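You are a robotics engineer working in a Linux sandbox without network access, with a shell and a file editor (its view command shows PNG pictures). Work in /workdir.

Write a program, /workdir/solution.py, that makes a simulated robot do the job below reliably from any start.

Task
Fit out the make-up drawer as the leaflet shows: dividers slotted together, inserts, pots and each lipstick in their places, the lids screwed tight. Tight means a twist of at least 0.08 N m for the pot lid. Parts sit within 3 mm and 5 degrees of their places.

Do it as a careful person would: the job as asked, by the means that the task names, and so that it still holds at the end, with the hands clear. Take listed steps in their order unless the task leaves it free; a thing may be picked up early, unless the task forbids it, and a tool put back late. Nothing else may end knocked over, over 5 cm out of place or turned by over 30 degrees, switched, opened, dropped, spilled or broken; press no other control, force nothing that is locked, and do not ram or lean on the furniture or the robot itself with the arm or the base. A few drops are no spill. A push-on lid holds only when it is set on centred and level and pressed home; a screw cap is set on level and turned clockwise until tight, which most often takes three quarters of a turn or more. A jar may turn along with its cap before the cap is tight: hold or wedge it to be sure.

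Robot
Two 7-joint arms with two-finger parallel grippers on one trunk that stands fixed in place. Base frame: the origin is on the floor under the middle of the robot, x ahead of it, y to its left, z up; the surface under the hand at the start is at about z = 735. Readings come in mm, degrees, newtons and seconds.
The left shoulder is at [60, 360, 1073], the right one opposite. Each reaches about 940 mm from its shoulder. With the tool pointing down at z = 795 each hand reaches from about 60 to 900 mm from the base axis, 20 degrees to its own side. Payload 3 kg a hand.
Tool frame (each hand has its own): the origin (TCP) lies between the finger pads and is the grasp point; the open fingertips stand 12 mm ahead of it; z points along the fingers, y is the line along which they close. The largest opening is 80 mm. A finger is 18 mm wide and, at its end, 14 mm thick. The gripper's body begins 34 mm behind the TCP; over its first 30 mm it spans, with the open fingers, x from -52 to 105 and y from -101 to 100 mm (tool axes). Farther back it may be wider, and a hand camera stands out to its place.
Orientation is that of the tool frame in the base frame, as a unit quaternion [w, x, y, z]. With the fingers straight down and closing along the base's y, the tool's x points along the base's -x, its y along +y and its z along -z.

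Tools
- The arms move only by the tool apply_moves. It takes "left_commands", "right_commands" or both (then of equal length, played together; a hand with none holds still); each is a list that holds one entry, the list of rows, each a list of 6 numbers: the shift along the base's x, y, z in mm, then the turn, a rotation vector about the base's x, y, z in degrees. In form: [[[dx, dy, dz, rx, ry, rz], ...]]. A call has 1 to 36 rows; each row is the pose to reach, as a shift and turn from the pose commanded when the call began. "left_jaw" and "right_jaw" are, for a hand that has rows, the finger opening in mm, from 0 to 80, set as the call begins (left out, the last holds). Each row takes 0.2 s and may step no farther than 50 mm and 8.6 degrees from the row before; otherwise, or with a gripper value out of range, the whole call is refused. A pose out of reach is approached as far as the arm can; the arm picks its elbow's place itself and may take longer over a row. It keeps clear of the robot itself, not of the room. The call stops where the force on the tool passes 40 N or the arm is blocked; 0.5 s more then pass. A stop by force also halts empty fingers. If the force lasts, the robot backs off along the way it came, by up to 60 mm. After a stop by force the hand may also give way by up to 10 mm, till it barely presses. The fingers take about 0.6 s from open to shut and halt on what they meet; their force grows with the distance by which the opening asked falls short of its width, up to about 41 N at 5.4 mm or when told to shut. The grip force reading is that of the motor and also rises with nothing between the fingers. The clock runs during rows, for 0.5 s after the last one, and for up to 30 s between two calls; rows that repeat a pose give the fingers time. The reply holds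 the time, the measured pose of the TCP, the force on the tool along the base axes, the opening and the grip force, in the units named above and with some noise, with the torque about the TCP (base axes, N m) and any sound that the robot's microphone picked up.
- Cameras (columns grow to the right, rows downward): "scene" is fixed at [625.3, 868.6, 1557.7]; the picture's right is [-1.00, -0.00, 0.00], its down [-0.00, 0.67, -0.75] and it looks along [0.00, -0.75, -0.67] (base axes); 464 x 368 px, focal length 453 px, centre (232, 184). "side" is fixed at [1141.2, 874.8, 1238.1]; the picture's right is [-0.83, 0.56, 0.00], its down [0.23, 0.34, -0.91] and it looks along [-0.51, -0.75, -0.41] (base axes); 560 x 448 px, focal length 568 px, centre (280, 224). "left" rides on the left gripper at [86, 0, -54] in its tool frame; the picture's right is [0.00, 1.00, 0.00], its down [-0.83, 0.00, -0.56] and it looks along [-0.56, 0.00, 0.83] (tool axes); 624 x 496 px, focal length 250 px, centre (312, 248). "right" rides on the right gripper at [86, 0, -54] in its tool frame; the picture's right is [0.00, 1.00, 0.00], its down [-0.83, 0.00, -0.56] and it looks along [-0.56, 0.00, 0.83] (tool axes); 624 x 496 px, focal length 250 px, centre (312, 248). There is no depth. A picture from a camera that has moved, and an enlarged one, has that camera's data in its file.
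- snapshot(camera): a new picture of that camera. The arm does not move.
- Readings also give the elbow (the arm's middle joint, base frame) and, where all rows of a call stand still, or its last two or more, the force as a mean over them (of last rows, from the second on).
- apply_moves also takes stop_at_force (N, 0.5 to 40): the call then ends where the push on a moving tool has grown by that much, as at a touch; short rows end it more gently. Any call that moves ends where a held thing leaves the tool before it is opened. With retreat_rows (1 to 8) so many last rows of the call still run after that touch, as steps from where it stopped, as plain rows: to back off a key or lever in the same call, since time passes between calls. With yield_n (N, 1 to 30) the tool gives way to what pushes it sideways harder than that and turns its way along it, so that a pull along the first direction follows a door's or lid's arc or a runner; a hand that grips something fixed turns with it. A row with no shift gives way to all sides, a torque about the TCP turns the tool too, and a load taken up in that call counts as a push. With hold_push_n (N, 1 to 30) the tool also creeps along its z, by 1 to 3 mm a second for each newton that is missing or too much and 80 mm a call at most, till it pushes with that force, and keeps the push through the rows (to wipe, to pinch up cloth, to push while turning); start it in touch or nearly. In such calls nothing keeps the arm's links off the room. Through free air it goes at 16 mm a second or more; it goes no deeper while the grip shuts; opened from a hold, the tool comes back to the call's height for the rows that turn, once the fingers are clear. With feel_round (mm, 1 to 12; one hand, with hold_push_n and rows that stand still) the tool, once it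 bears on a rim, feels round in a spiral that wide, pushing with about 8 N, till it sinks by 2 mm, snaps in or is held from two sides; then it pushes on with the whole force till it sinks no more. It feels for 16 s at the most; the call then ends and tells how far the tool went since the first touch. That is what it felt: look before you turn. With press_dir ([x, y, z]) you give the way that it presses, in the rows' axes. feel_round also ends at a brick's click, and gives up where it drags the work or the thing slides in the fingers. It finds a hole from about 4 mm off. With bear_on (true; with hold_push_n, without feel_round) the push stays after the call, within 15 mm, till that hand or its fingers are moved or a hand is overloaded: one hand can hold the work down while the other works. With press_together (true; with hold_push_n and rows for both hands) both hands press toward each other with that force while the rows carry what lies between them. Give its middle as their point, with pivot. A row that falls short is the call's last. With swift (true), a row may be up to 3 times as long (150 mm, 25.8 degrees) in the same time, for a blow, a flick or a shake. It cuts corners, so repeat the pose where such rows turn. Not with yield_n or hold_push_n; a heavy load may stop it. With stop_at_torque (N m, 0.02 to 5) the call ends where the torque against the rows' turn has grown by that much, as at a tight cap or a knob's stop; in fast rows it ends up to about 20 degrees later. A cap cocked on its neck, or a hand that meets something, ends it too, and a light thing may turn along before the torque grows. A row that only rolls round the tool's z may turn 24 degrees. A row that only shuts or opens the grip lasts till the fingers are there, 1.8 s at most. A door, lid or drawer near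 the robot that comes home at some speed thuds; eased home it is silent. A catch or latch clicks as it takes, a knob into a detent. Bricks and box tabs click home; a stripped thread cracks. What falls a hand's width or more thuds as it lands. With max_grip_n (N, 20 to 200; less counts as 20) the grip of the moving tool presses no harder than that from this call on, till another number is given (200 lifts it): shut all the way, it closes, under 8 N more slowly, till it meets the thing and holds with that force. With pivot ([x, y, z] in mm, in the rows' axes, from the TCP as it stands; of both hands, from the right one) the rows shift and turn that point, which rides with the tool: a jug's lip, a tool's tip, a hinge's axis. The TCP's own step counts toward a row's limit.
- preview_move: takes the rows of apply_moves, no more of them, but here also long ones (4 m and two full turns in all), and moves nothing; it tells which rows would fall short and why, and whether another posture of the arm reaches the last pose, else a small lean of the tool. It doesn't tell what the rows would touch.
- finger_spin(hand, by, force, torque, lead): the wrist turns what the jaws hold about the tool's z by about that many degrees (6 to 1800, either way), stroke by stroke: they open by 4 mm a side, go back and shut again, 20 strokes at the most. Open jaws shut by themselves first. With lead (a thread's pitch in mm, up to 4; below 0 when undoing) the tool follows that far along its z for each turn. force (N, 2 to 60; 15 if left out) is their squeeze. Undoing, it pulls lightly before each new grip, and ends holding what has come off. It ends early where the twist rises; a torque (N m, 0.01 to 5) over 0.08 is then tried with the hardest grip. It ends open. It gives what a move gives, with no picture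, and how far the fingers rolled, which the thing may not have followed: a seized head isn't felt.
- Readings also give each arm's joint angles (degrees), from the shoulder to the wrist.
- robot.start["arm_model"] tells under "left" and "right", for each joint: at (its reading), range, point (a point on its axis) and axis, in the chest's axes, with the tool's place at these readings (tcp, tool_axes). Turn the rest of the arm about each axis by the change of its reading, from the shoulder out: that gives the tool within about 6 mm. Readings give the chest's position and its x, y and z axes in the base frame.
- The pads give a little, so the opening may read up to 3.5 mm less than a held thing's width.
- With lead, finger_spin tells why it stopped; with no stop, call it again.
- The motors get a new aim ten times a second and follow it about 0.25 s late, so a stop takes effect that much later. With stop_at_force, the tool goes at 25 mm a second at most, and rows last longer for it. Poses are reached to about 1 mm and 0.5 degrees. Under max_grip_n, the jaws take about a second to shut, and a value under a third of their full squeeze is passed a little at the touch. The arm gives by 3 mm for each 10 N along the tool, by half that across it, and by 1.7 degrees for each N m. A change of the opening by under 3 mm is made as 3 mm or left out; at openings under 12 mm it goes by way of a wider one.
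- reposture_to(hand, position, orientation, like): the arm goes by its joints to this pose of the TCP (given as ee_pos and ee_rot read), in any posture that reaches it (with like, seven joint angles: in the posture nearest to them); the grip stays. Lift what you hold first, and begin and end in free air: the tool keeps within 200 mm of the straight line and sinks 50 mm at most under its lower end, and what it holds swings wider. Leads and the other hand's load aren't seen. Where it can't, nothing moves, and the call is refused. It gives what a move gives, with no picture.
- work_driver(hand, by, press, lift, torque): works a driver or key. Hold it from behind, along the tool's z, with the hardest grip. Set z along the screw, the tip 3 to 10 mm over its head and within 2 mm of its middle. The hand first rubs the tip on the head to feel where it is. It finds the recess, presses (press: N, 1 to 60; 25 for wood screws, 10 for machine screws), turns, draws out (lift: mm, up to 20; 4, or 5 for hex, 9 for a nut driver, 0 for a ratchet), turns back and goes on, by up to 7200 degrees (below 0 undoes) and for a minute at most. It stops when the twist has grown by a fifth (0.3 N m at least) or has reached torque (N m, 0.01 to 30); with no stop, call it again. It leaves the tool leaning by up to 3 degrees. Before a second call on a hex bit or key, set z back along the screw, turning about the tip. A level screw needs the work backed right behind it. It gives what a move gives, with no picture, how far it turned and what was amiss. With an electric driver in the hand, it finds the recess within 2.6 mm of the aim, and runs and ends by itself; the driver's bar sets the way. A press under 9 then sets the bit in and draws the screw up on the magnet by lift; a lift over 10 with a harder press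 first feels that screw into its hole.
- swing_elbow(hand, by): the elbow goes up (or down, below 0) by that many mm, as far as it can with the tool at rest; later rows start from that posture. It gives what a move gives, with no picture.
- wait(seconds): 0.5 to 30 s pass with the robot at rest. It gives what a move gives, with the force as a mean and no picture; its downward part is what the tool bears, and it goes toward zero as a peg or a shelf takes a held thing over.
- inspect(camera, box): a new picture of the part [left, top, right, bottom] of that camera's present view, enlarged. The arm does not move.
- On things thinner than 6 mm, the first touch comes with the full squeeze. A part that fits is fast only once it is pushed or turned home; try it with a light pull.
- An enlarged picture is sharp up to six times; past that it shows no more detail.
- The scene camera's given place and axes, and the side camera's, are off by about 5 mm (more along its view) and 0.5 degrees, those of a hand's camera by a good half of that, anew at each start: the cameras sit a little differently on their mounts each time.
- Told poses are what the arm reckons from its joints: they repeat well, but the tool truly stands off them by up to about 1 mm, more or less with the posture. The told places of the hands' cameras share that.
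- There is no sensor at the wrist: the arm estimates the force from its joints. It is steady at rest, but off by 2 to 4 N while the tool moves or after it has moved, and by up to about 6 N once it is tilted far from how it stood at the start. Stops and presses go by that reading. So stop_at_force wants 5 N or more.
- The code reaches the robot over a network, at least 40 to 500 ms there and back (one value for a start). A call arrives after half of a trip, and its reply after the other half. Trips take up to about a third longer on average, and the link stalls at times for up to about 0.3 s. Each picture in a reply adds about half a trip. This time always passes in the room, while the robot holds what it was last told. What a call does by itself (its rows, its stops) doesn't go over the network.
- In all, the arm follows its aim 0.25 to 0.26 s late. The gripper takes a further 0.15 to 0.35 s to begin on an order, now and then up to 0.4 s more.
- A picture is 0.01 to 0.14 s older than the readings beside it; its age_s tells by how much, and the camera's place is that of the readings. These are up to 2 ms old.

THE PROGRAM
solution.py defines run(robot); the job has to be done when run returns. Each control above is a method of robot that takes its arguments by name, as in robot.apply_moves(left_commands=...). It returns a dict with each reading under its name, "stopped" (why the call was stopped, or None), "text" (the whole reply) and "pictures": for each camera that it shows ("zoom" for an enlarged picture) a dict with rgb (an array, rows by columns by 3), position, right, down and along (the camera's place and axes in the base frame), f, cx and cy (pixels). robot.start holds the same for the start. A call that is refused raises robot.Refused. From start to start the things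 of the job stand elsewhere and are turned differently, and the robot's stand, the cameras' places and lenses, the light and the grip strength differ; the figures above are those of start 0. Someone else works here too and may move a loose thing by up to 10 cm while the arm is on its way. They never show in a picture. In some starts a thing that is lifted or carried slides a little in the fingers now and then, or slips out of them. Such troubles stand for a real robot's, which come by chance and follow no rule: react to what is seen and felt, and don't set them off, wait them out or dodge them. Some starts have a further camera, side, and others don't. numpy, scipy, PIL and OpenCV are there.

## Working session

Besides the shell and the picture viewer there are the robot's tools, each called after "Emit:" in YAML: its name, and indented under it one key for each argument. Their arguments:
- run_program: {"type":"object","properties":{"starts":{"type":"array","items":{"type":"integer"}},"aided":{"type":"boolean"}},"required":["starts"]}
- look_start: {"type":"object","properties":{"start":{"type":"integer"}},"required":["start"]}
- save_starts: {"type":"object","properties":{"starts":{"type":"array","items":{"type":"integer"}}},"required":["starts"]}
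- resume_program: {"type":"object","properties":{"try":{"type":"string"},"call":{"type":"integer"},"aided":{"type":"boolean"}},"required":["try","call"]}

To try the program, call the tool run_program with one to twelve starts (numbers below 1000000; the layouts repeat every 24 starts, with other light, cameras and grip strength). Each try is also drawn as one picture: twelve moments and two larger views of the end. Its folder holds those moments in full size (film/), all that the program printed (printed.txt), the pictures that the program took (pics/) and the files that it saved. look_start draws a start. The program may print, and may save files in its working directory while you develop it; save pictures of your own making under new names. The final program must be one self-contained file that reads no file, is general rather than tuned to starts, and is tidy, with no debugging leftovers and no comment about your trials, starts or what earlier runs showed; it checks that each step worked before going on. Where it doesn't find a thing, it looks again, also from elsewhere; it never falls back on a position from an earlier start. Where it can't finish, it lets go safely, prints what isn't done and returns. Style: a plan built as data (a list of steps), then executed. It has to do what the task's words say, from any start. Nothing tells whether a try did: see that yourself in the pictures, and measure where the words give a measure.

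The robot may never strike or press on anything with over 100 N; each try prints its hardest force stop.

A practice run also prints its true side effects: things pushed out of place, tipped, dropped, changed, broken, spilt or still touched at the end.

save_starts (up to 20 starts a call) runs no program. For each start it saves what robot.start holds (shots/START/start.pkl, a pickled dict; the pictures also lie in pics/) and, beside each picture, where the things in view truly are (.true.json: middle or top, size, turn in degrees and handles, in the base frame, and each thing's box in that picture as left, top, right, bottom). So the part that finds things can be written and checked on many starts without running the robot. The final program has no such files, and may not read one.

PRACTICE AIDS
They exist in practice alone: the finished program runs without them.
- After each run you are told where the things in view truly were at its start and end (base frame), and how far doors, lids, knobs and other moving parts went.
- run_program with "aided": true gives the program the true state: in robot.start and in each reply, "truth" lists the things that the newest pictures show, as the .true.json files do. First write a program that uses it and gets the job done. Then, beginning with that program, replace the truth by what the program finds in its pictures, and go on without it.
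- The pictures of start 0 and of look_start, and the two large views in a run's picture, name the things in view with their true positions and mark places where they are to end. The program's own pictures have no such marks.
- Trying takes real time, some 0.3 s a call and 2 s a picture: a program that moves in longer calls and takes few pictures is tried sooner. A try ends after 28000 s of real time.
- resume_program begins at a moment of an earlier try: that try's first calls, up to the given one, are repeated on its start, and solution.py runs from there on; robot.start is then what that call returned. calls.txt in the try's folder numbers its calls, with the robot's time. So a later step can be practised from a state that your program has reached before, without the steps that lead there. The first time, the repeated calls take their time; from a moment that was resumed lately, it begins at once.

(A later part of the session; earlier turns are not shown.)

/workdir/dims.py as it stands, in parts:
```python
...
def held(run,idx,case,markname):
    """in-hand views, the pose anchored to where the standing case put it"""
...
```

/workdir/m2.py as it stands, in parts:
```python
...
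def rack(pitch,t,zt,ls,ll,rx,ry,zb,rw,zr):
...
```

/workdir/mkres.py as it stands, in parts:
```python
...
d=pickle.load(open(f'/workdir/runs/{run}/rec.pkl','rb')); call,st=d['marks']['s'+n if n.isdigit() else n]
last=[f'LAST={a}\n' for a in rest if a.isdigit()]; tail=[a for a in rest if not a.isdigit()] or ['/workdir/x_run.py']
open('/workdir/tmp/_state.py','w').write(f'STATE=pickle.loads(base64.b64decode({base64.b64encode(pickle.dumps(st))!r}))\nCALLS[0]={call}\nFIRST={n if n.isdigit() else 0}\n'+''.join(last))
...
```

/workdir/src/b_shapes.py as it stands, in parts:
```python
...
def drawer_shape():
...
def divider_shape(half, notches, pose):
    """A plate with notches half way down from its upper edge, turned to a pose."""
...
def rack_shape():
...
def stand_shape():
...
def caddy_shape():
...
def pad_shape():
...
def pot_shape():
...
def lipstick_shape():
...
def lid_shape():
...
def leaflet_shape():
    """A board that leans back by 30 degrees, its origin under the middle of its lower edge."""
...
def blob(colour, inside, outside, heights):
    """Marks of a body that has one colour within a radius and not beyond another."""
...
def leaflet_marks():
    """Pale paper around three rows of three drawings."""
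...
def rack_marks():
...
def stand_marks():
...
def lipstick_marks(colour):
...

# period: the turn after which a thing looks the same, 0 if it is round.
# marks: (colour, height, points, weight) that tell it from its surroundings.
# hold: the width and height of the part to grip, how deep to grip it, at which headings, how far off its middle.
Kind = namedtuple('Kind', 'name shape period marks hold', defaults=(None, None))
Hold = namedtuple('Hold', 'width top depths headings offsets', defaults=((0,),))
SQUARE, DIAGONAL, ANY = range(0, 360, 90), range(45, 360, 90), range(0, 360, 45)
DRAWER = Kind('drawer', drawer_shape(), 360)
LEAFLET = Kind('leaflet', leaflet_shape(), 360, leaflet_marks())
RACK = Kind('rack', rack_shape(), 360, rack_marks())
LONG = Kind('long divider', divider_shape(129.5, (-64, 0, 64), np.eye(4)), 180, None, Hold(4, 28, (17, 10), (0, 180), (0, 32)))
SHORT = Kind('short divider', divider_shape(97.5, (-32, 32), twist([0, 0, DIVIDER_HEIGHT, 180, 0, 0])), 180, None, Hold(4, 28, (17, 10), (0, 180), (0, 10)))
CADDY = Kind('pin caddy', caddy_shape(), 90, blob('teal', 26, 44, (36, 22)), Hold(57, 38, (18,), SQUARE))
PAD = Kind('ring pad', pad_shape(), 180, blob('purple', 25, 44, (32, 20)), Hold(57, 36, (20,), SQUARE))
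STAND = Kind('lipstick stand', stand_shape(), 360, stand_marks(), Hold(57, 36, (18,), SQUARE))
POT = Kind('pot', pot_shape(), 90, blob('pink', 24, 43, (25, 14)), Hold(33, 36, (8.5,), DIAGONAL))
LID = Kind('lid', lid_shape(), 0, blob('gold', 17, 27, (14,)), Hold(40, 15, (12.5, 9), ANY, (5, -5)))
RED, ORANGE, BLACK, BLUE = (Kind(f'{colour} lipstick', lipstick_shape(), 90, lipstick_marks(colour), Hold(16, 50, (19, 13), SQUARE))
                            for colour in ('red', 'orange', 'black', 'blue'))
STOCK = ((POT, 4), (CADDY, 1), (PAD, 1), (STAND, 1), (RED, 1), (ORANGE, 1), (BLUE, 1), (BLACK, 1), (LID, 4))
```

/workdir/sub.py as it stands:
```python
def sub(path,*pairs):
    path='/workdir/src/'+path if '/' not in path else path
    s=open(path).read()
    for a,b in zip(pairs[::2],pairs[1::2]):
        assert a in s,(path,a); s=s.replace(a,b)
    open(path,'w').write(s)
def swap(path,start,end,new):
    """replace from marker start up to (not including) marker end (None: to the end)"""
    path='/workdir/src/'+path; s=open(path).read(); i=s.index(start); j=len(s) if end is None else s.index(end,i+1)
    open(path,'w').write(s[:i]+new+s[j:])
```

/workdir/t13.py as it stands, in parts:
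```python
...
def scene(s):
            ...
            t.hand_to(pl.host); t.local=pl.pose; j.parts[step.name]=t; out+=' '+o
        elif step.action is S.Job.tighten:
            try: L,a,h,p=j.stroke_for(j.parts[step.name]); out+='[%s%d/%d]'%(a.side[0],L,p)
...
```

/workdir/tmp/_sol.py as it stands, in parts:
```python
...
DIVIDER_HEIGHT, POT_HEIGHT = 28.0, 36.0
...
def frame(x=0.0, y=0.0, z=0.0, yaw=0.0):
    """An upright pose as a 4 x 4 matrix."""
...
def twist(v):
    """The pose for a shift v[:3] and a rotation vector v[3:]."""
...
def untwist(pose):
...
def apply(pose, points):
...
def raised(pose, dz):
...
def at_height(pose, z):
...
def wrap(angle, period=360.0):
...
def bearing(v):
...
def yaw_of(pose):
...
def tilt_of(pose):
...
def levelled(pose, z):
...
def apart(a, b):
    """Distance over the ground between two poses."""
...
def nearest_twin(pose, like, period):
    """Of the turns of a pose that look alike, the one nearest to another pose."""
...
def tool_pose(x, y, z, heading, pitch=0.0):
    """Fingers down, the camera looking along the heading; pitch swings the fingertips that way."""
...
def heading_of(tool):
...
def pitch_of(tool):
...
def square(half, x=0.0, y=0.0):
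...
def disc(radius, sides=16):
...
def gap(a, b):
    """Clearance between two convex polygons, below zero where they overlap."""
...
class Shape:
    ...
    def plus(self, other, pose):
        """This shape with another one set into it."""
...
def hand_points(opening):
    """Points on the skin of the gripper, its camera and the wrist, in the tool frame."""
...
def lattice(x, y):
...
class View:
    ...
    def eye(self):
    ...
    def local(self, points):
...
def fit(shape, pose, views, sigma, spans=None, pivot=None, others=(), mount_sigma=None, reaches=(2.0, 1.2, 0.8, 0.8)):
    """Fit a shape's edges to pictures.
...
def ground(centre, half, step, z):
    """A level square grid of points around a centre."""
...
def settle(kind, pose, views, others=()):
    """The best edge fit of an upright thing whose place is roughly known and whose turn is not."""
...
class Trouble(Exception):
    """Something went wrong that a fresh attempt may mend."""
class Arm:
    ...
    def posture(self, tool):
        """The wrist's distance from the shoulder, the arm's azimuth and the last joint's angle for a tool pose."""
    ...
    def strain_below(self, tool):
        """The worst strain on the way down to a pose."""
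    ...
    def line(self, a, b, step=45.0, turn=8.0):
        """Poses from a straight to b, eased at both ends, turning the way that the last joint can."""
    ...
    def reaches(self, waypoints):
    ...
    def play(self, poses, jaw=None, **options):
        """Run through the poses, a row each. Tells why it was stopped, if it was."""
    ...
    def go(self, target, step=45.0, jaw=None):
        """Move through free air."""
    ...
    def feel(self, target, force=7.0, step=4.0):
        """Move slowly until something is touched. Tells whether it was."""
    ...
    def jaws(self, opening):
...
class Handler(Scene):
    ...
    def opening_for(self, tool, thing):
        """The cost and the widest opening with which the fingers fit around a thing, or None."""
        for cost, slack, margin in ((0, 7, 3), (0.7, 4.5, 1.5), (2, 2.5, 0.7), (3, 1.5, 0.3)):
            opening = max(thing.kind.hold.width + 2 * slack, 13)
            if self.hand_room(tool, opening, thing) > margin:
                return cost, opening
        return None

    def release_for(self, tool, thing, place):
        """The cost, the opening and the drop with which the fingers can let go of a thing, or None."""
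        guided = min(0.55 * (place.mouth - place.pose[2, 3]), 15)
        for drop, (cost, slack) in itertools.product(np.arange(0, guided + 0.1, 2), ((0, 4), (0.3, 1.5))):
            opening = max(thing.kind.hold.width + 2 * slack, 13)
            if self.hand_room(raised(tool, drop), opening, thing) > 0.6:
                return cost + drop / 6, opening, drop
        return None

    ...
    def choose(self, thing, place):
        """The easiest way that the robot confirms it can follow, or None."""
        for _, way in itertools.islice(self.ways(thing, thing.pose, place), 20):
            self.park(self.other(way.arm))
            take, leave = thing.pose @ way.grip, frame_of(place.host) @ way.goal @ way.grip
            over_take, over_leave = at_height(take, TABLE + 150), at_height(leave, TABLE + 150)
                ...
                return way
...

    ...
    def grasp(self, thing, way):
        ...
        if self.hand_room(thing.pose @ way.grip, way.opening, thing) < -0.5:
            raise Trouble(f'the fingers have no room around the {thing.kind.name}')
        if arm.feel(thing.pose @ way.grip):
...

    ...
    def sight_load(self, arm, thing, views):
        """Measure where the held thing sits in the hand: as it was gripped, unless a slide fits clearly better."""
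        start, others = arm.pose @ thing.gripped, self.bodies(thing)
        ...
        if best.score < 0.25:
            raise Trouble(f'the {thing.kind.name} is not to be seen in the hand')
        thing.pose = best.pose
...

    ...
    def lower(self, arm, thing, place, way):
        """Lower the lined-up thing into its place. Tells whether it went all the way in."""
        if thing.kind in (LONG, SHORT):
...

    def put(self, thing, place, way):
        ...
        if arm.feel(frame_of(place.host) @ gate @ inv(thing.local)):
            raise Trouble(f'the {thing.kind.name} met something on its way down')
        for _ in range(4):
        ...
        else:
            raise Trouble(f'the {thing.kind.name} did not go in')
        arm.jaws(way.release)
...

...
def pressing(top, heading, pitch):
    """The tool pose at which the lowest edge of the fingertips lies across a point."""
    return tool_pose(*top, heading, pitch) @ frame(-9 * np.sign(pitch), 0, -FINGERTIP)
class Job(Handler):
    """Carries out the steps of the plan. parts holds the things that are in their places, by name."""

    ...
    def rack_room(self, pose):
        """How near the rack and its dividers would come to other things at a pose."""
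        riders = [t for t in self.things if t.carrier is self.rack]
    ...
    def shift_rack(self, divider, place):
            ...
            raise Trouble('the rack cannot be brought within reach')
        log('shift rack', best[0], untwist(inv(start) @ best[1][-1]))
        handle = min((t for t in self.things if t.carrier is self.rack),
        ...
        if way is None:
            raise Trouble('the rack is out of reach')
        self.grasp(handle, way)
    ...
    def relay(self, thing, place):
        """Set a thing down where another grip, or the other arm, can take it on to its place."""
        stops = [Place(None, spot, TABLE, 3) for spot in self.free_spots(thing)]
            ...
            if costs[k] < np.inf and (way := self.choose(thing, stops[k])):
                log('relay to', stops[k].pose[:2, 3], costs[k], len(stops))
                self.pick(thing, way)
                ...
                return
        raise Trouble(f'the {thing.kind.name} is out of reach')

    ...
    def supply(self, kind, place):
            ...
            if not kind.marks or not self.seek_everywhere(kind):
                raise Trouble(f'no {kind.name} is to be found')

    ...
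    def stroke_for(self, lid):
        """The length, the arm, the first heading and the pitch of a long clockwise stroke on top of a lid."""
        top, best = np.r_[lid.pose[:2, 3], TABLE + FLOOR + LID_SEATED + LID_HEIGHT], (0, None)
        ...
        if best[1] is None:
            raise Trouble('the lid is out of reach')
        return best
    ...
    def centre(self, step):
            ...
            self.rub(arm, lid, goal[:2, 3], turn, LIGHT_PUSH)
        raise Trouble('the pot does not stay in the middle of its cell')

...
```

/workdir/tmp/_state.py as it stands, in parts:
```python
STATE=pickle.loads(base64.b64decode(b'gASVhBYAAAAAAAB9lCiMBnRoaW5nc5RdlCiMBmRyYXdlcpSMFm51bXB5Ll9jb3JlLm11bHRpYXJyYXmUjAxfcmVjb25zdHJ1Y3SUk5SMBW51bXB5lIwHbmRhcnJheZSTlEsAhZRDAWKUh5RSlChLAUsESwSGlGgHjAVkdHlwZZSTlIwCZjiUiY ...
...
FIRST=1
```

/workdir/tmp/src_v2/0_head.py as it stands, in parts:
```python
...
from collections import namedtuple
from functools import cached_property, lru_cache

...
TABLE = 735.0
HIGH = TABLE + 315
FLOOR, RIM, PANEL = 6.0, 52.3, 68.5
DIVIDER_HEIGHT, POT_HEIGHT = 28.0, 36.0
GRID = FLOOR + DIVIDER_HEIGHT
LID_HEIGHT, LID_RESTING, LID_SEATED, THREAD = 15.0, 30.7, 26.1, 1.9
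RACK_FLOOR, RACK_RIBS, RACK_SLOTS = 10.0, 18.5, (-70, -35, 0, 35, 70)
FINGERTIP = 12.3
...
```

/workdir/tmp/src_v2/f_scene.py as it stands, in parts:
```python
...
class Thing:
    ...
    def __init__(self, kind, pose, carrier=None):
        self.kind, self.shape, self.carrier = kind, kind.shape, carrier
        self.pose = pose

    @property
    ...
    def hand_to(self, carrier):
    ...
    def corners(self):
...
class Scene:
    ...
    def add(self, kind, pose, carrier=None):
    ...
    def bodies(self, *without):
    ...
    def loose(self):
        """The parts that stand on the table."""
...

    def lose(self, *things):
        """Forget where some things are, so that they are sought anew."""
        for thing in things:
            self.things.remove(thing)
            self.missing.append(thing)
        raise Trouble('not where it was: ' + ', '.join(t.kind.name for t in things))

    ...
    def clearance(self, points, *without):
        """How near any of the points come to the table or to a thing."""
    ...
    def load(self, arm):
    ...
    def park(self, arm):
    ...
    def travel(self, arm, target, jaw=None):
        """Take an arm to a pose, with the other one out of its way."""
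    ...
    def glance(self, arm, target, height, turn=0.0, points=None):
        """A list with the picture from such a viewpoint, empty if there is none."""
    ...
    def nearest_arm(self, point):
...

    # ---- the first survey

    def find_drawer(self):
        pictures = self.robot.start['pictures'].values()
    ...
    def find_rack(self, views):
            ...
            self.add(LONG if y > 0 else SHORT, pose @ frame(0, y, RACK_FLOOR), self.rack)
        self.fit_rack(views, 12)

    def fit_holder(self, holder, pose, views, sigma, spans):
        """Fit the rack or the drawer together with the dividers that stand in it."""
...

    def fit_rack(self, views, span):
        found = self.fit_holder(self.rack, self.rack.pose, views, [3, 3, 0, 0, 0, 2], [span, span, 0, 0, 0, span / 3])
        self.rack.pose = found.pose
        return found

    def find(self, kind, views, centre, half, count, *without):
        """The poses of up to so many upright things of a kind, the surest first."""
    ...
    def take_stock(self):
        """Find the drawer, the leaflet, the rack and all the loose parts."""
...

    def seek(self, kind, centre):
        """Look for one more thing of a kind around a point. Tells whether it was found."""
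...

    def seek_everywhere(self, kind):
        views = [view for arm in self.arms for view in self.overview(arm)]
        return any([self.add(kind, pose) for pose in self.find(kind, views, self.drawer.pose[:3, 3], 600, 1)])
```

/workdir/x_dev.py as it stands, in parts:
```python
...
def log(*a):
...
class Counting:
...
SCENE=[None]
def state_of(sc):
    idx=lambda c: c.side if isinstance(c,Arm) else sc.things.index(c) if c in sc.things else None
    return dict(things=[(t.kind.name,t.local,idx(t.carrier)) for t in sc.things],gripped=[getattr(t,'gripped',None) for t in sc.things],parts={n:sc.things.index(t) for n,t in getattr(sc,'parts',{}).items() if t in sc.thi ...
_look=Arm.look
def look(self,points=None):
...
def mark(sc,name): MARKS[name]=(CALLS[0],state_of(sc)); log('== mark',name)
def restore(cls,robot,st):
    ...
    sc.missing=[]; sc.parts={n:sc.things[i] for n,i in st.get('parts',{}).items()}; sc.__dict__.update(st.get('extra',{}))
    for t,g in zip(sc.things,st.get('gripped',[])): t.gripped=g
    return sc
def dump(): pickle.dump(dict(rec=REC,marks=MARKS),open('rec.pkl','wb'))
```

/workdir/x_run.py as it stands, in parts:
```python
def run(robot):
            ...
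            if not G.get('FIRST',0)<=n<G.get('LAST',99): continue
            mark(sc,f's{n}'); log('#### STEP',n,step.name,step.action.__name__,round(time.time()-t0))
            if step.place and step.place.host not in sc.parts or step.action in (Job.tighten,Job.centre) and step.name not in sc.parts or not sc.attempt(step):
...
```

```bash
cd /workdir && cp -r src tmp/src_v3 && python3 - <<'E'
from sub import *
# ---- kinds
swap('b_shapes.py','# period: the turn',None,'''# period: the turn after which a thing looks the same, 0 if it is round.
# marks: (colour, height, points, weight) that tell it from its surroundings when it stands on the table.
# hold: the width and height of the part to grip from above, how deep to grip it, at which headings, how far off its middle.
# box: the size of the block at its foot that can be gripped from any other side.
Kind = namedtuple('Kind', 'name shape period marks hold box colour', defaults=(None,) * 4)
Hold = namedtuple('Hold', 'width top depths headings offsets', defaults=((0,),))
ENDS, SQUARE, DIAGONAL, ANY = (0, 180), range(0, 360, 90), range(45, 360, 90), range(0, 360, 45)
DRAWER = Kind('drawer', drawer_shape(), 360)
LEAFLET = Kind('leaflet', leaflet_shape(), 360, leaflet_marks())
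RACK = Kind('rack', rack_shape(), 360, rack_marks())
LONG = Kind('long divider', divider_shape(129.5, (-64, 0, 64), np.eye(4)), 180, None,
            Hold(4, 28, (17, 10), ENDS, (0, 32)), (259, 4, 28), 'wood')
SHORT = Kind('short divider', divider_shape(97.5, (-32, 32), twist([0, 0, DIVIDER_HEIGHT, 180, 0, 0])), 180, None,
             Hold(4, 28, (17, 10), ENDS, (0, 10)), (195, 4, 28), 'wood')
CADDY = Kind('pin caddy', caddy_shape(), 90, blob('teal', 26, 44, (36, 22)), Hold(57, 38, (18, 8), SQUARE), (57, 57, 38), 'teal')
PAD = Kind('ring pad', pad_shape(), 180, blob('purple', 25, 44, (32, 20)), Hold(57, 36, (20, 7), SQUARE), (57, 57, 30), 'purple')
STAND = Kind('lipstick stand', stand_shape(), 360, stand_marks(), Hold(57, 36, (18, 7), SQUARE), (57, 57, 33), 'pale')
POT = Kind('pot', pot_shape(), 90, blob('pink', 24, 43, (25, 14)), Hold(33, 36, (8.5,), DIAGONAL), (55, 55, 26), 'pink')
LID = Kind('lid', lid_shape(), 0, blob('gold', 17, 27, (14,)), Hold(40, 15, (12.5, 9), ANY, (5, -5)), (40, 40, 15), 'gold')
RED, ORANGE, BLACK, BLUE = (Kind(f'{colour} lipstick', lipstick_shape(), 90, lipstick_marks(colour),
                                 Hold(16, 50, (19, 13), SQUARE), (17, 17, 50), colour)
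                            for colour in ('red', 'orange', 'black', 'blue'))
DIVIDERS = (LONG, SHORT)
STOCK = ((POT, 4), (CADDY, 1), (PAD, 1), (STAND, 1), (RED, 1), (ORANGE, 1), (BLUE, 1), (BLACK, 1), (LID, 4))
''')
E
grep -n "LONG, SHORT" src/*.py | cut -c1-140; sed -n 1,60p x_g.py; sed -n 1,40p x_i.py
```

```text
src/b_shapes.py:167:DIVIDERS = (LONG, SHORT)
src/f_scene.py:201:        dividers = [t for t in self.things if t.carrier is holder and t.kind in (LONG, SHORT)]
src/g_handle.py:106:        if thing.kind in (LONG, SHORT):
src/g_handle.py:148:        sigma = [0.5, 0.7, 0.3, 0.2, 0.2, 0.5] if thing.kind in (LONG, SHORT) else [1, 0.7, 0.7, 0.5, 1, 2]
src/g_handle.py:193:        if thing.kind in (LONG, SHORT):
src/g_handle.py:230:        found = fit(thing.shape, thing.pose, views, [2, 2, 0.7, 0.3, 0.3, 3], [3 * (thing.kind not in (LONG, SHORT)), 3,
def run(robot):
    sc=restore(Job,Counting(robot),STATE); SCENE[0]=sc
    try:
        L,R=sc.arms
        for n in (1,3):
            step=PLAN[n]; place=sc.place_of(step); thing=sc.supply(step.kind,place)
            way=sc.choose(thing,place); home=thing.local; sc.pick(thing,way)
            back=L.pose
            show=frame(560,120,TABLE+230,0)@inv(thing.local)
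            if L.strain(show)>3: show=frame(560,120,TABLE+230,180)@inv(thing.local)
            sc.travel(L,show); sc.sight_load(L,thing,[L.look()])
            R.go(tool_pose(560,-260,TABLE+300,90,35)); 
            R.go(tool_pose(560,-70,TABLE+240,90,35))
            half=thing.shape.corners[:,0].max()
            R.look()
            for x in ((-half,-64,0,64,half) if n==1 else (-half,-32,32,half)):
                R.look(apply(thing.pose,[[x-16,0,0],[x+16,0,28]]))
            sc.park(R); sc.travel(L,back); L.feel(raised(L.pose,-25),step=1.5); L.jaws(14); thing.hand_to(sc.rack); L.go(raised(L.pose,80))
    except Exception: log(traceback.format_exc()); print('CRASH')
    dump()
def run(robot):
    try:
        sc=restore(Job,Counting(robot),STATE); SCENE[0]=sc
        K=CADDY._replace(hold=Hold(57,38,28,SQUARE)); t=[t for t in sc.things if t.kind is CADDY][0]; t.kind=K
        for i in range(26):
            place=Place(None,levelled(t.pose,TABLE),TABLE,3); way=sc.choose(t,place); arm=way.arm
            try:
                sc.pick(t,way); log('phase up'); arm.go(raised(arm.pose,65)); p=arm.pose; log('phase over'); arm.go(frame(120,0,0)@p); log('phase back'); arm.go(p)
                v=[arm.look(np.vstack([t.corners,t.corners-[0,0,20]]))]
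                f=max((fit(t.shape,raised(t.pose,-d),v,[2,.7,2,.5,3,2],[5,1,5,0,8,0],arm.pose) for d in (0,8,16)),key=lambda f:f.score)
                log('SLIDE',i,untwist(inv(arm.pose)@f.pose@inv(t.gripped)),f.score,arm.width); t.pose=f.pose
                arm.go(at_height(place.pose,TABLE+6)@inv(t.local)); arm.feel(raised(arm.pose,-10)); arm.jaws(way.release); t.hand_to(None); t.pose=levelled(t.pose,TABLE); arm.go(raised(arm.pose,70),15)
            except Trouble as e:
                log('OUT',i,e,arm.pose[2,3]-TABLE,arm.width); c=t.pose[:3,3]; sc.things.remove(t) if t in sc.things else 0; sc.missing=[]; arm.go(at_height(arm.pose,TABLE+150))
                if not sc.seek(CADDY,c): break
                t=sc.things[-1]; t.kind=K; log('found',t.pose[:3,3]-c)
    except Exception: log(traceback.format_exc())
    dump()
```

```bash
cd /workdir && for r in 028_start14 030_start25 030_start32 030_start27; do echo == $r; grep -E " host " runs/$r/log.txt | awk -F'[]]' '{split($1,a,"[[/]"); if (a[2]<600) print $2,$3}' | sed -e 's/\[.*[0-9.] *  \([0-9.]* [0-9]*\)$/\1/' | awk '{print $(NF-1),$NF,$2,$3}' | sort -n | head -6 | tr '\n' '|'; echo; grep -E " load " runs/$r/log.txt | sed -e 's/\[[^]]*\]//g' | awk '{print $(NF-3),$(NF-2),$(NF-1)}' | sort -n | head -6 | tr '\n' '|'; echo;  grep -E " relook " runs/$r/log.txt | sed -e 's/\[[^]]*\]//g' | awk '{print $(NF-1),$NF,$2}' | sort -n | head -6 | tr '\n' '|'; echo; done
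```

```text
== 028_start14
0.75 1073 drawer 0.75|0.78 731 drawer 0.78|0.8 598 drawer 0.8|0.8 884 drawer 0.8|0.83 638 rack 0.83|0.83 951 drawer 0.83|
0.46 0.93 642|0.48 0.88 642|0.51 0.88 642|0.83 0.82 422|0.85 0.84 212|0.85 0.87 430|
0.35 159 blue|0.45 160 blue|0.48 159 blue|0.49 159 blue|0.7 130 ring|0.7 141 ring|
== 030_start25
0.73 1125 drawer 0.73|0.73 1153 drawer 0.73|0.73 1267 drawer 0.73|0.73 574 rack 0.73|0.74 1296 drawer 0.74|0.74 1303 drawer 0.74|
0.71 0.99 86|0.72 0.88 82|0.73 1. 74|0.78 0.97 37|0.8 0.91 53|0.81 0.84 37|
0.82 127 long|0.87 101 short|0.87 99 short|0.88 188 long|0.9 125 long|0.93 114 short|
== 030_start32
0.77 1207 drawer 0.77|0.78 1183 drawer 0.78|0.78 758 rack 0.78|0.8 1173 drawer 0.8|0.81 1185 drawer 0.81|0.82 1202 drawer 0.82|
0.37 1. 22|0.6 1. 45|0.88 0.9 58|0.89 0.93 56|0.9 0.92 63|0.92 0.93 25|
0.82 188 long|0.82 188 long|0.84 188 long|0.93 188 long|
== 030_start27
0.68 1085 drawer 0.68|0.71 653 drawer 0.71|0.73 808 drawer 0.73|0.73 937 drawer 0.73|0.74 785 drawer 0.74|0.75 1185 drawer 0.75|
0.82 0.81 423|0.83 0.81 150|0.85 0.76 234|0.85 0.85 641|0.85 0.86 511|0.86 0.85 416|
0.24 71 lid|0.67 130 ring|0.76 140 ring|0.83 114 short|0.84 120 red|0.86 118 blue|
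```

```bash
cd /workdir && cat > src/g_handle.py <<'E'


# ---------------------------------------------------------------- picking and placing

# A place for a thing: its host (None: the table), its pose in the host, the height there of the first edge that it has to
# pass on the way down, how exactly it is lined up over that edge, how far aside it keeps until then, and the least drop.
Place = namedtuple('Place', 'host pose mouth room aside drop', defaults=((0, 0), 0))
# A grip: the tool's pose and the side that it comes from, both in the thing's frame, and the width and depth held.
Grip = namedtuple('Grip', 'pose side width depth cost')
# One way to carry a thing: the opening to take it with, the pose that it is to have in its host,
# the opening to leave it with, and how far above that pose the fingers must let go.
Way = namedtuple('Way', 'arm grip opening goal release drop', defaults=(None,) * 4)


def face_grips(shape, face, hold):
    """The grips from the side that the z of a face's frame points to."""
    found, body = [], hand_points(80)[hand_points(80)[:, 2] < -30]
    for heading, offset, depth, pitch in itertools.product(hold.headings, hold.offsets, hold.depths, range(-28, 29, 7)):
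        height = hold.top - depth + depth / 2 * np.cos(np.radians(pitch)) + 9 * abs(np.sin(np.radians(pitch)))
        pose = face @ frame(0, 0, height, heading) @ tool_pose(-offset, 0, 0, 0, pitch) @ frame(z=depth / 2 - FINGERTIP)
        if shape.depth(np.eye(4), apply(pose, body)).max() < -5:
            cost = abs(pitch) / 7 + abs(offset) / 40 + (hold.depths[0] - depth) / 3
            found.append(Grip(pose, face[:3, 2], hold.width, depth, cost))
    return found


@lru_cache
def top_grips(shape, hold):
    return face_grips(shape, np.eye(4), hold)


def tool_at(pose, grip, back=0.0):
    """The tool's pose for a grip on a thing at a pose, so far back along its way in."""
    return pose @ frame(*back * grip.side) @ grip.pose


def frame_of(host):
    return np.eye(4) if host is None else host.pose


def pressing(point, heading, pitch):
    """The tool pose at which the lowest edge of the fingertips lies across a point."""
    return tool_pose(*point, heading, pitch) @ frame(-9 * np.sign(pitch), 0, -FINGERTIP)


class Handler(Surveyor):
    """Takes things up and sets them into their places."""

    # ---- choosing a way

    def hand_room(self, tool, opening, thing):
        return self.clearance(apply(tool, hand_points(opening)), thing)

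    def opening_for(self, thing, start, grip):
        """The cost and the widest opening with which the fingers fit around a thing, or None."""
        tool = tool_at(start, grip, max(0, 7 - grip.depth))
        for cost, slack, margin in ((0, 7, 3), (0.7, 4.5, 1.5), (2, 2.5, 0.7), (3, 1.5, 0.3)):
            opening = max(grip.width + 2 * slack, 13)
            if self.hand_room(tool, opening, thing) > margin:
                return cost, opening
        return None

    def release_for(self, thing, way, place):
        """The cost, the opening and the drop with which the fingers can let go of a thing, or None."""
        tool = frame_of(place.host) @ way.goal @ way.grip.pose
        guided = min(0.55 * (place.mouth - place.pose[2, 3]), 15)
        for drop, (cost, slack) in itertools.product(np.arange(place.drop, guided + 0.1, 2), ((0, 4), (0.3, 1.5))):
            opening = max(way.grip.width + 2 * slack, 13)
            if self.hand_room(raised(tool, drop), opening, thing) > 0.6:
                return cost + (drop - place.drop) / 6, opening, drop
        return None

    def takings(self, thing, start, grips):
        """The arms and grips that reach a thing at a pose from above, with their costs."""
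        for arm, grip in itertools.product(self.arms, grips):
            slant = np.degrees(np.arccos(np.clip(start[2, :3] @ grip.side, -1, 1)))
            if slant < 48:
                setbacks = sum(abs(grip.pose[:3, 1] @ other.pose[:3, 1]) > 0.9 for other in thing.failed_grips)
                strain = arm.strain_below(start @ grip.pose) + (arm.pose[2, 3] > HIGH)
                yield grip.cost + slant / 10 + 2 * setbacks + strain, Way(arm, grip)

    def ways(self, thing, start, place, takings=None):
        """The ways to carry a thing from a pose to a place, or just to take it, with their costs, the easiest first."""
        if takings is None:
            takings = self.takings(thing, start, top_grips(thing.shape, thing.kind.hold))
        options, order = [], itertools.count()

        def offer(cost, way):
            if cost < np.inf:
                heapq.heappush(options, (cost, next(order), way))

        for taking in takings:
            offer(*taking)
        while options:
            cost, _, way = heapq.heappop(options)
            if way.opening is None:
                if taking := self.opening_for(thing, start, way.grip):
                    offer(cost + taking[0], way._replace(opening=taking[1]))
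            elif place is None or way.release:
                yield cost, way
            elif way.goal is None:
                roll = way.arm.posture(start @ way.grip.pose)[2]
                for turn in range(0, 360, thing.kind.period or 45):
                    goal = place.pose @ frame(yaw=turn)
                    leave = frame_of(place.host) @ goal @ way.grip.pose
                    offer(cost + way.arm.strain_below(leave) + abs(roll - way.arm.posture(leave)[2]) / 150, way._replace(goal=goal))
            elif leaving := self.release_for(thing, way, place):
                offer(cost + leaving[0], way._replace(release=leaving[1], drop=leaving[2]))

    def effort(self, thing, start, place):
        return next(self.ways(thing, start, place), [np.inf])[0]

    def onward(self, thing, way, place):
        """The cost and the easiest way to a place with a given arm and grip; None if there is none."""
        return next(self.ways(thing, thing.pose, place, [(0, Way(*way[:3]))]), None)

    def choose(self, thing, place, takings=None):
        """The easiest way that the robot confirms it can follow, or None."""
        for cost, way in itertools.islice(self.ways(thing, thing.pose, place, takings), 20):
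            self.park(self.other(way.arm))
            ends = [thing.pose] if place is None else [thing.pose, frame_of(place.host) @ way.goal]
            stops = [[at_height(tool, TABLE + 150), tool] for tool in (end @ way.grip.pose for end in ends)]
            if way.arm.reaches([pose for over, tool in stops for pose in (over, tool, over)]):
                log('way', thing.kind.name, way.arm.side, 'cost', float(cost), 'at', way.grip.pose[:3, 3], 'pitch', round(pitch_of(thing.pose @ way.grip.pose)), 'stretch', [round(way.arm.posture(s[1])[0]) for s in stops], way.opening, way.release, way.drop)
                return way
        return None

    # ---- picking

    def watch(self, arm, thing):
        """Make sure that the things that stand around one are still where they were."""
        view, gone = arm.look(), []
        for other in self.loose():
            if other is not thing and apart(other.pose, thing.pose) < 160:
                found = fit(other.shape, other.pose, [view], [2, 2, 0, 0, 0, 3], [4, 4, 0, 0, 0, 6], others=self.bodies(other))
                log('  watch', other.kind.name, found.score, found.count)
                if found.count > 30 and found.score < 0.35:
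                    gone.append(other)
        if gone:
            self.lose(*gone)

    def relook(self, arm, thing):
        """Find a thing anew from close by."""
        others = self.bodies(thing)
        if thing.kind in DIVIDERS and thing.carrier is self.rack:
            views = [arm.look()]
            self.sight_host(arm, self.rack, views)
            found = fit(thing.shape, thing.pose, views, [2, 0.3, 0, 0, 0, 0.2], [5, 0, 0, 0, 0, 0], others=self.bodies(thing))
        else:
            views = [arm.look(np.vstack([thing.corners + [x, y, 0] for x, y in square(12)]))]
            found = settle(thing.kind, thing.pose, views, others)
        log('relook', thing.kind.name, untwist(inv(thing.pose) @ nearest_twin(found.pose, thing.pose, thing.kind.period)), found.score, found.count)
        if found.score < 0.52:
            self.lose(thing)
        thing.pose = nearest_twin(found.pose, thing.pose, thing.kind.period)

    def close_on(self, thing, way):
        """Feel down to a grip and shut the fingers. A flat thing is taken with the fingertips on what it lies on."""
        arm, grip = way.arm, way.grip
        arm.feel(tool_at(thing.pose, grip, -2 * (grip.depth < 6)))
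        short = norm(arm.pose[:3, 3] - tool_at(thing.pose, grip)[:3, 3])
        log('grip', thing.kind.name, untwist(inv(tool_at(thing.pose, grip)) @ arm.pose))
        if short > 3.5 or not max(grip.width - 5, 1.5) < arm.jaws(0) < grip.width + 2.5:
            thing.failed_grips.append(grip)
            arm.jaws(way.opening)
            arm.go(tool_at(thing.pose, grip, grip.depth + 15), 10)
            raise Trouble(f'the fingers did not get hold of the {thing.kind.name}')

    def grasp(self, thing, way):
        arm, grip = way.arm, way.grip
        clear = max(grip.depth, thing.kind.hold.depths[0])
        self.travel(arm, raised(tool_at(thing.pose, grip, clear + 12), 48), way.opening)
        self.relook(arm, thing)
        self.watch(arm, thing)
        arm.go(tool_at(thing.pose, grip, clear + 12))
        self.relook(arm, thing)
        if self.hand_room(tool_at(thing.pose, grip, max(0, 7 - grip.depth)), way.opening, thing) < -0.5:
            raise Trouble(f'the fingers have no room around the {thing.kind.name}')
        self.close_on(thing, way)

    def take_over(self, thing, way):
        """Note that a thing is in a hand now, squared and centred by the fingers."""
        thing.hand_to(way.arm)
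        off = untwist(thing.local @ way.grip.pose)
        thing.way, thing.gripped = way, twist(off * [thing.kind is not POT, 0, 1, 0, 1, 0]) @ inv(way.grip.pose)

    def pick(self, thing, way):
        self.grasp(thing, way)
        self.take_over(thing, way)
        way.arm.go(raised(way.arm.pose, 25), 8)

    # ---- placing

    def sight_load(self, arm, thing, views):
        """Measure where the held thing sits in the hand: as it was gripped, unless a slide fits clearly better."""
        start, others = arm.pose @ thing.gripped, self.bodies(thing)
        pivot = arm.pose @ inv(tool_pose(0, 0, 0, 0, pitch_of(thing.way.grip.pose)))
        sigma = [1, 0.7, 0.3, 0.2, 0.2, 0.5] if thing.kind in DIVIDERS else [1, 0.7, 0.7, 0.5, 1, 2]
        firm = fit(thing.shape, start, views, sigma, [2, thing.kind not in DIVIDERS, 0, 0, 0, 0], pivot, others)
        slid = max((fit(thing.shape, pivot @ frame(z=-down) @ inv(pivot) @ start, views, np.add(sigma, [0, 0, 2, 0, 2, 0]),
                        [0, 1, 3, 0, 8, 0], pivot, others) for down in (2, 7, 12)), key=lambda f: f.score)
        best = slid if slid.score > firm.score + 0.08 else firm
        log('load', 'SLID' * (best is slid), *[x for f in (firm, slid) for x in (untwist(inv(pivot) @ f.pose @ inv(start) @ pivot), f.score)], best.count, arm.width)
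        if best.score < 0.25:
            raise Trouble(f'the {thing.kind.name} is not to be seen in the hand')
        thing.pose = best.pose
        if best is slid:
            thing.gripped = thing.local

    def sight(self, arm, thing, host):
        views = [arm.look(None if host in (self.drawer, self.rack, None) else host.corners), arm.look(thing.corners)]
        self.sight_load(arm, thing, views)
        if host is not None:
            self.sight_host(arm, host, views)

    def line_up(self, arm, thing, place, way):
        """Bring the held thing exactly over the mouth of its place, judged by the worst corner of its foot."""
        foot = thing.shape.corners[thing.shape.corners[:, 2] < 1]
        for _ in range(6):
            self.sight(arm, thing, place.host)
            goal = frame_of(place.host) @ at_height(way.goal, place.mouth + 2.5)
            miss = abs(apply(inv(goal) @ thing.pose, foot) - foot)
            log('miss', miss.max(0))
            if miss[:, :2].max() < place.room and miss[:, 2].max() < 1.5:
                return
            arm.feel(goal @ inv(thing.local), step=2)

    def lower(self, arm, thing, place, way):
        """Lower the lined-up thing into its place. Tells whether it went all the way in."""
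        bottom = (frame_of(place.host) @ way.goal)[2, 3] + way.drop
        if thing.kind in DIVIDERS:
            # An end that misses its groove tips the divider in the fingers with hardly any force.
            arm.feel(raised(arm.pose, max(-13, bottom - thing.pose[2, 3])), step=1.5)
            self.sight_load(arm, thing, [arm.look()])
            if tilt_of(thing.pose) > 2.5:
                return False
        arm.feel(raised(arm.pose, bottom - thing.pose[2, 3] - 3 * (way.drop == 0)), step=1.5)
        log('down', thing.pose[2, 3] - bottom, untwist(inv(frame_of(place.host) @ way.goal) @ thing.pose), arm.force)
        return thing.pose[2, 3] - bottom < 2.5

    def put(self, thing, place, way):
        arm = way.arm
        gate = frame(*place.aside) @ at_height(way.goal, place.mouth + 2.5)
        above = frame_of(place.host) @ gate
        self.travel(arm, at_height(above, max(TABLE + 72, above[2, 3] + 20)) @ inv(thing.local))
        self.sight(arm, thing, place.host)
        arm.go(at_height(frame_of(place.host) @ gate, thing.pose[2, 3]) @ inv(thing.local))
        if arm.feel(frame_of(place.host) @ gate @ inv(thing.local)):
            raise Trouble(f'the {thing.kind.name} met something on its way down')
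        for _ in range(4):
            self.line_up(arm, thing, place, way)
            start = arm.pose
            if self.lower(arm, thing, place, way):
                break
            log('RETRY')
            arm.go(raised(start, 3), 4)
        else:
            raise Trouble(f'the {thing.kind.name} did not go in')
        thing.hand_to(place.host)
        thing.local, thing.failed_grips = way.goal, []
        arm.jaws(way.release)
        arm.go(raised(arm.pose, thing.kind.hold.depths[0] + 35), 8)

    # ---- pressing with the fingertips

    def reach_down(self, point, opening, *without):
        """The arm and the tool pose with which the fingertips most easily press on a point."""
        options = []
        for arm, pitch, turn in itertools.product(self.arms, (0, 7, 14, 21, -7, -14), range(0, 360, 15)):
            tool = pressing(point, heading_of(arm.pose) + turn, pitch)
            options.append((arm.strain_below(tool) + abs(pitch) / 7 + abs(wrap(turn)) / 90 + 2 * (arm.pose[2, 3] > HIGH), arm, tool))
        for cost, arm, tool in sorted(options, key=lambda option: option[0]):
            if cost < np.inf and self.clearance(apply(raised(tool, 2), hand_points(opening)), *without) > 1:
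                return arm, tool
        raise Trouble('the fingertips cannot get there')

    def touch(self, arm, tool, force=6, above=4):
        """Feel down to a pose at which the fingertips should meet something. Gives how much higher they met it."""
        arm.go(raised(tool, above), 8)
        if not arm.feel(raised(tool, -8 - force / 3), force, 1.5):
            raise Trouble('the fingertips met nothing')
        return arm.pose[2, 3] - tool[2, 3]

    def rub(self, arm, centre, target, turn, push):
        """Press the touching fingertips on a thing, draw its centre to a target, turn it about that, and lift off."""
        touch, down = inv(frame(*centre)) @ arm.pose, dict(hold_push_n=push, press_dir=[0, 0, -1])
        arm.play([arm.pose] * 6, **down)
        shares = np.r_[np.linspace(0, 1, int(norm(target - centre) / 4) + 2)[1:], np.ones(int(abs(turn) / 8.3) + 2)]
        turns = np.r_[np.linspace(0, turn, len(shares) - 1), turn]
        rows = [frame(*centre + share * (target - centre), 0, angle) @ touch for share, angle in zip(shares, turns)]
        for part in np.array_split(rows, len(rows) // 37 + 1):
            arm.play([at_height(row, arm.pose[2, 3]) for row in part], **down)
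        log('rub', arm.side, round(pitch_of(arm.pose)), turn, push, 'off', arm.pose[:2, 3] - rows[-1][:2, 3], arm.force)
        arm.play([raised(arm.pose, dz) for dz in (4, 12, 22, 32, 32)])
E
cat > src/h_job.py <<'E'


# ---------------------------------------------------------------- the job

GENTLE_PUSH, LIGHT_PUSH, FIRM_PUSH, PRESS_OPENING = 6, 10, 26, 20


class Job(Handler):
    """Carries out the steps of the plan. parts holds the things that are in their places, by name."""

    def __init__(self, robot):
        super().__init__(robot)
        self.parts, self.done = {}, set()

    def survey_table(self, step):
        self.take_stock()
        self.parts[step.part] = self.drawer

    def place_of(self, step):
        return step.place._replace(host=self.parts[step.place.host])

    def undo(self, part, why):
        """Count a part as not in its place after all, so that its steps come up again."""
        del self.parts[part]
        self.done = {(action, name) for action, name in self.done if name != part}
        raise Trouble(why)

    # ---- bringing things within reach

    def rack_room(self, pose):
        """How near the rack and its dividers would come to other things at a pose."""
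        riders = self.riders(self.rack)
        points = np.vstack([apply(pose @ t.local, t.shape.points) for t in riders] + [apply(pose, self.rack.shape.points)])
        return self.clearance(np.c_[points[:, :2], np.full(len(points), TABLE + 10)], self.rack, *riders)

    def rack_path(self, kind, place):
        """The small slide and turn of the rack that best brings its dividers of a kind within reach, or None."""
        start, options = self.rack.pose, []
        for shift, turn in [(0, 0), *itertools.product(range(-40, 41, 8), range(-24, 25, 8))]:
            path = [start @ frame(0, share * shift, 0, share * turn) for share in np.linspace(0.1, 1, 10)]
            near_home = apart(path[-1], self.rack_home) < 42 and abs(yaw_of(inv(self.rack_home) @ path[-1])) < 25
            if not options or near_home and min(map(self.rack_room, path[1::2])) > 3:
                self.rack.pose = path[-1]
                cost = max(self.effort(t, t.pose, place) for t in self.riders(self.rack) if t.kind is kind)
                options.append((cost + abs(shift) / 40 + abs(turn) / 24 + 1, path) if options else (cost, None))
                self.rack.pose = start
        return min(options, key=lambda option: option[0])[1]

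    def shift_rack(self, path):
        """Move the rack along a path, holding it by a divider."""
        start, riders = self.rack.pose, self.riders(self.rack)
        log('shift rack', untwist(inv(start) @ path[-1]))
        handle = min(riders, key=lambda t: self.effort(t, t.pose, None) + self.effort(t, path[-1] @ t.local, None) * 0)
        takings = []
        for cost, way in self.takings(handle, handle.pose, top_grips(handle.shape, handle.kind.hold)):
            end = path[-1] @ handle.local @ way.grip.pose
            if self.clearance(apply(end, hand_points(13)), self.rack, *riders) > 3:
                takings.append((cost + way.arm.strain_below(end), way))
        way = self.choose(handle, None, takings)
        if way is None:
            raise Trouble('the rack is out of reach')
        self.grasp(handle, way)
        arm, grip = way.arm, inv(start) @ way.arm.pose
        arm.play([pose @ grip for pose in path + path[-1:]], stop_at_force=15)
        self.rack.pose = levelled(arm.pose @ inv(grip), TABLE)
        arm.jaws(way.opening)
        arm.go(raised(arm.pose, 90), 15)
        self.sight_host(arm, self.rack, [arm.look()])

    def rests(self, thing):
        """Places to set a thing aside: free slots for a divider, else spots among the other things with room for the fingers."""
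        if thing.kind in DIVIDERS:
            taken = [t.local[1, 3] for t in self.riders(self.rack) if t is not thing]
            return [Place(self.rack, frame(0, y, RACK_FLOOR), RACK_RIBS, 0.5) for y in RACK_SLOTS
                    if all(abs(y - other) > 10 for other in taken)]
        points = ground(self.drawer.pose[:3, 3], 500, 20, TABLE).reshape(-1, 3)
        outlines = [t.outline for t in self.things if t is not thing and t.carrier is None]
        return [Place(None, frame(x, y, TABLE, yaw), TABLE, 3) for x, y, _ in points if gap(square(1, x, y), self.table) < -30
                and min(gap(disc(50) + [x, y], outline) for outline in outlines) > 0 for yaw in (0, 45)]

    def relay(self, thing, place):
        """Set a thing down where another grip, or the other arm, can take it on to its place."""
        rests = self.rests(thing)
        costs = [self.effort(thing, thing.pose, rest) + self.effort(thing, frame_of(rest.host) @ rest.pose, place) for rest in rests]
        for k in np.argsort(costs)[:5]:
            if costs[k] < np.inf and (way := self.choose(thing, rests[k])):
                log('relay to', rests[k].pose[:2, 3], costs[k], len(rests))
                self.pick(thing, way)
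                self.put(thing, rests[k], way)
                return
        raise Trouble(f'the {thing.kind.name} is out of reach')

    # ---- putting things in

    def supply(self, kind, place):
        """The thing of a kind, not yet used, to take for a place: one that went astray, else the easiest to carry."""
        self.seek_missing()
        for _ in range(2):
            spare = [t for t in self.things if t.kind is kind and t not in self.parts.values()]
            if spare:
                return min(spare, key=lambda t: len(spare) > 1 and (not self.lies_in(t, place), self.effort(t, t.pose, place)))
            if not self.seek_everywhere(kind):
                raise Trouble(f'no {kind.name} is to be found')

    def lies_in(self, thing, place):
        """Whether a thing has got into a place, if not all the way."""
        goal = frame_of(place.host) @ place.pose
        off = untwist(inv(nearest_twin(goal, thing.pose, thing.kind.period)) @ thing.pose)
        return norm(off[:2]) < 4 and norm(off[3:]) < 8 and off[2] < max(3, 0.6 * (place.mouth - place.pose[2, 3]))

    def carry(self, thing, place):
        if thing.carrier is self.rack and self.effort(thing, thing.pose, place) > 9:
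            if path := self.rack_path(thing.kind, place):
                self.shift_rack(path)
        way = self.choose(thing, place)
        if way is None:
            self.relay(thing, place)
            way = self.choose(thing, place)
        if way is None:
            raise Trouble(f'the {thing.kind.name} is out of reach')
        self.pick(thing, way)
        self.put(thing, place, way)

    def press_home(self, divider, seat):
        """Push a divider down into its grooves and notches, and feel that it is down."""
        arm, tool = self.reach_down(apply(seat, [0, 0, DIVIDER_HEIGHT]), 0, divider)
        self.travel(arm, raised(tool, 26), 0)
        for push in (12, 25):
            high = self.touch(arm, tool, push, 20)
            log('pressed', high)
            if high < 1.5:
                break
        arm.go(raised(tool, 55), 15)
        if high >= 1.5:
            self.lose(divider)

    def confirm(self, thing, place):
        """See that a thing sits in its place."""
        seat = nearest_twin(place.host.pose @ place.pose, thing.pose, thing.kind.period)
        arm = min(self.arms, key=lambda arm: norm(arm.pose[:3, 3] - seat[:3, 3]))
        thing.hand_to(place.host)
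        thing.pose = seat
        if norm(arm.pose[:3, 3] - seat[:3, 3]) > 120:
            self.glance(self.nearest_arm(seat[:3, 3]), seat[:3, 3], TABLE + 130)
        views = [arm.look(), arm.look(thing.corners)]
        self.sight_host(arm, self.drawer, views)
        spans = [0, 0, 0, 0, 0, 0] if thing.kind in DIVIDERS else [3, 3, 0, 0, 0, 4]
        found = fit(thing.shape, thing.pose, views, [2, 2, 0.7, 0.3, 0.3, 3], spans, others=self.bodies(thing))
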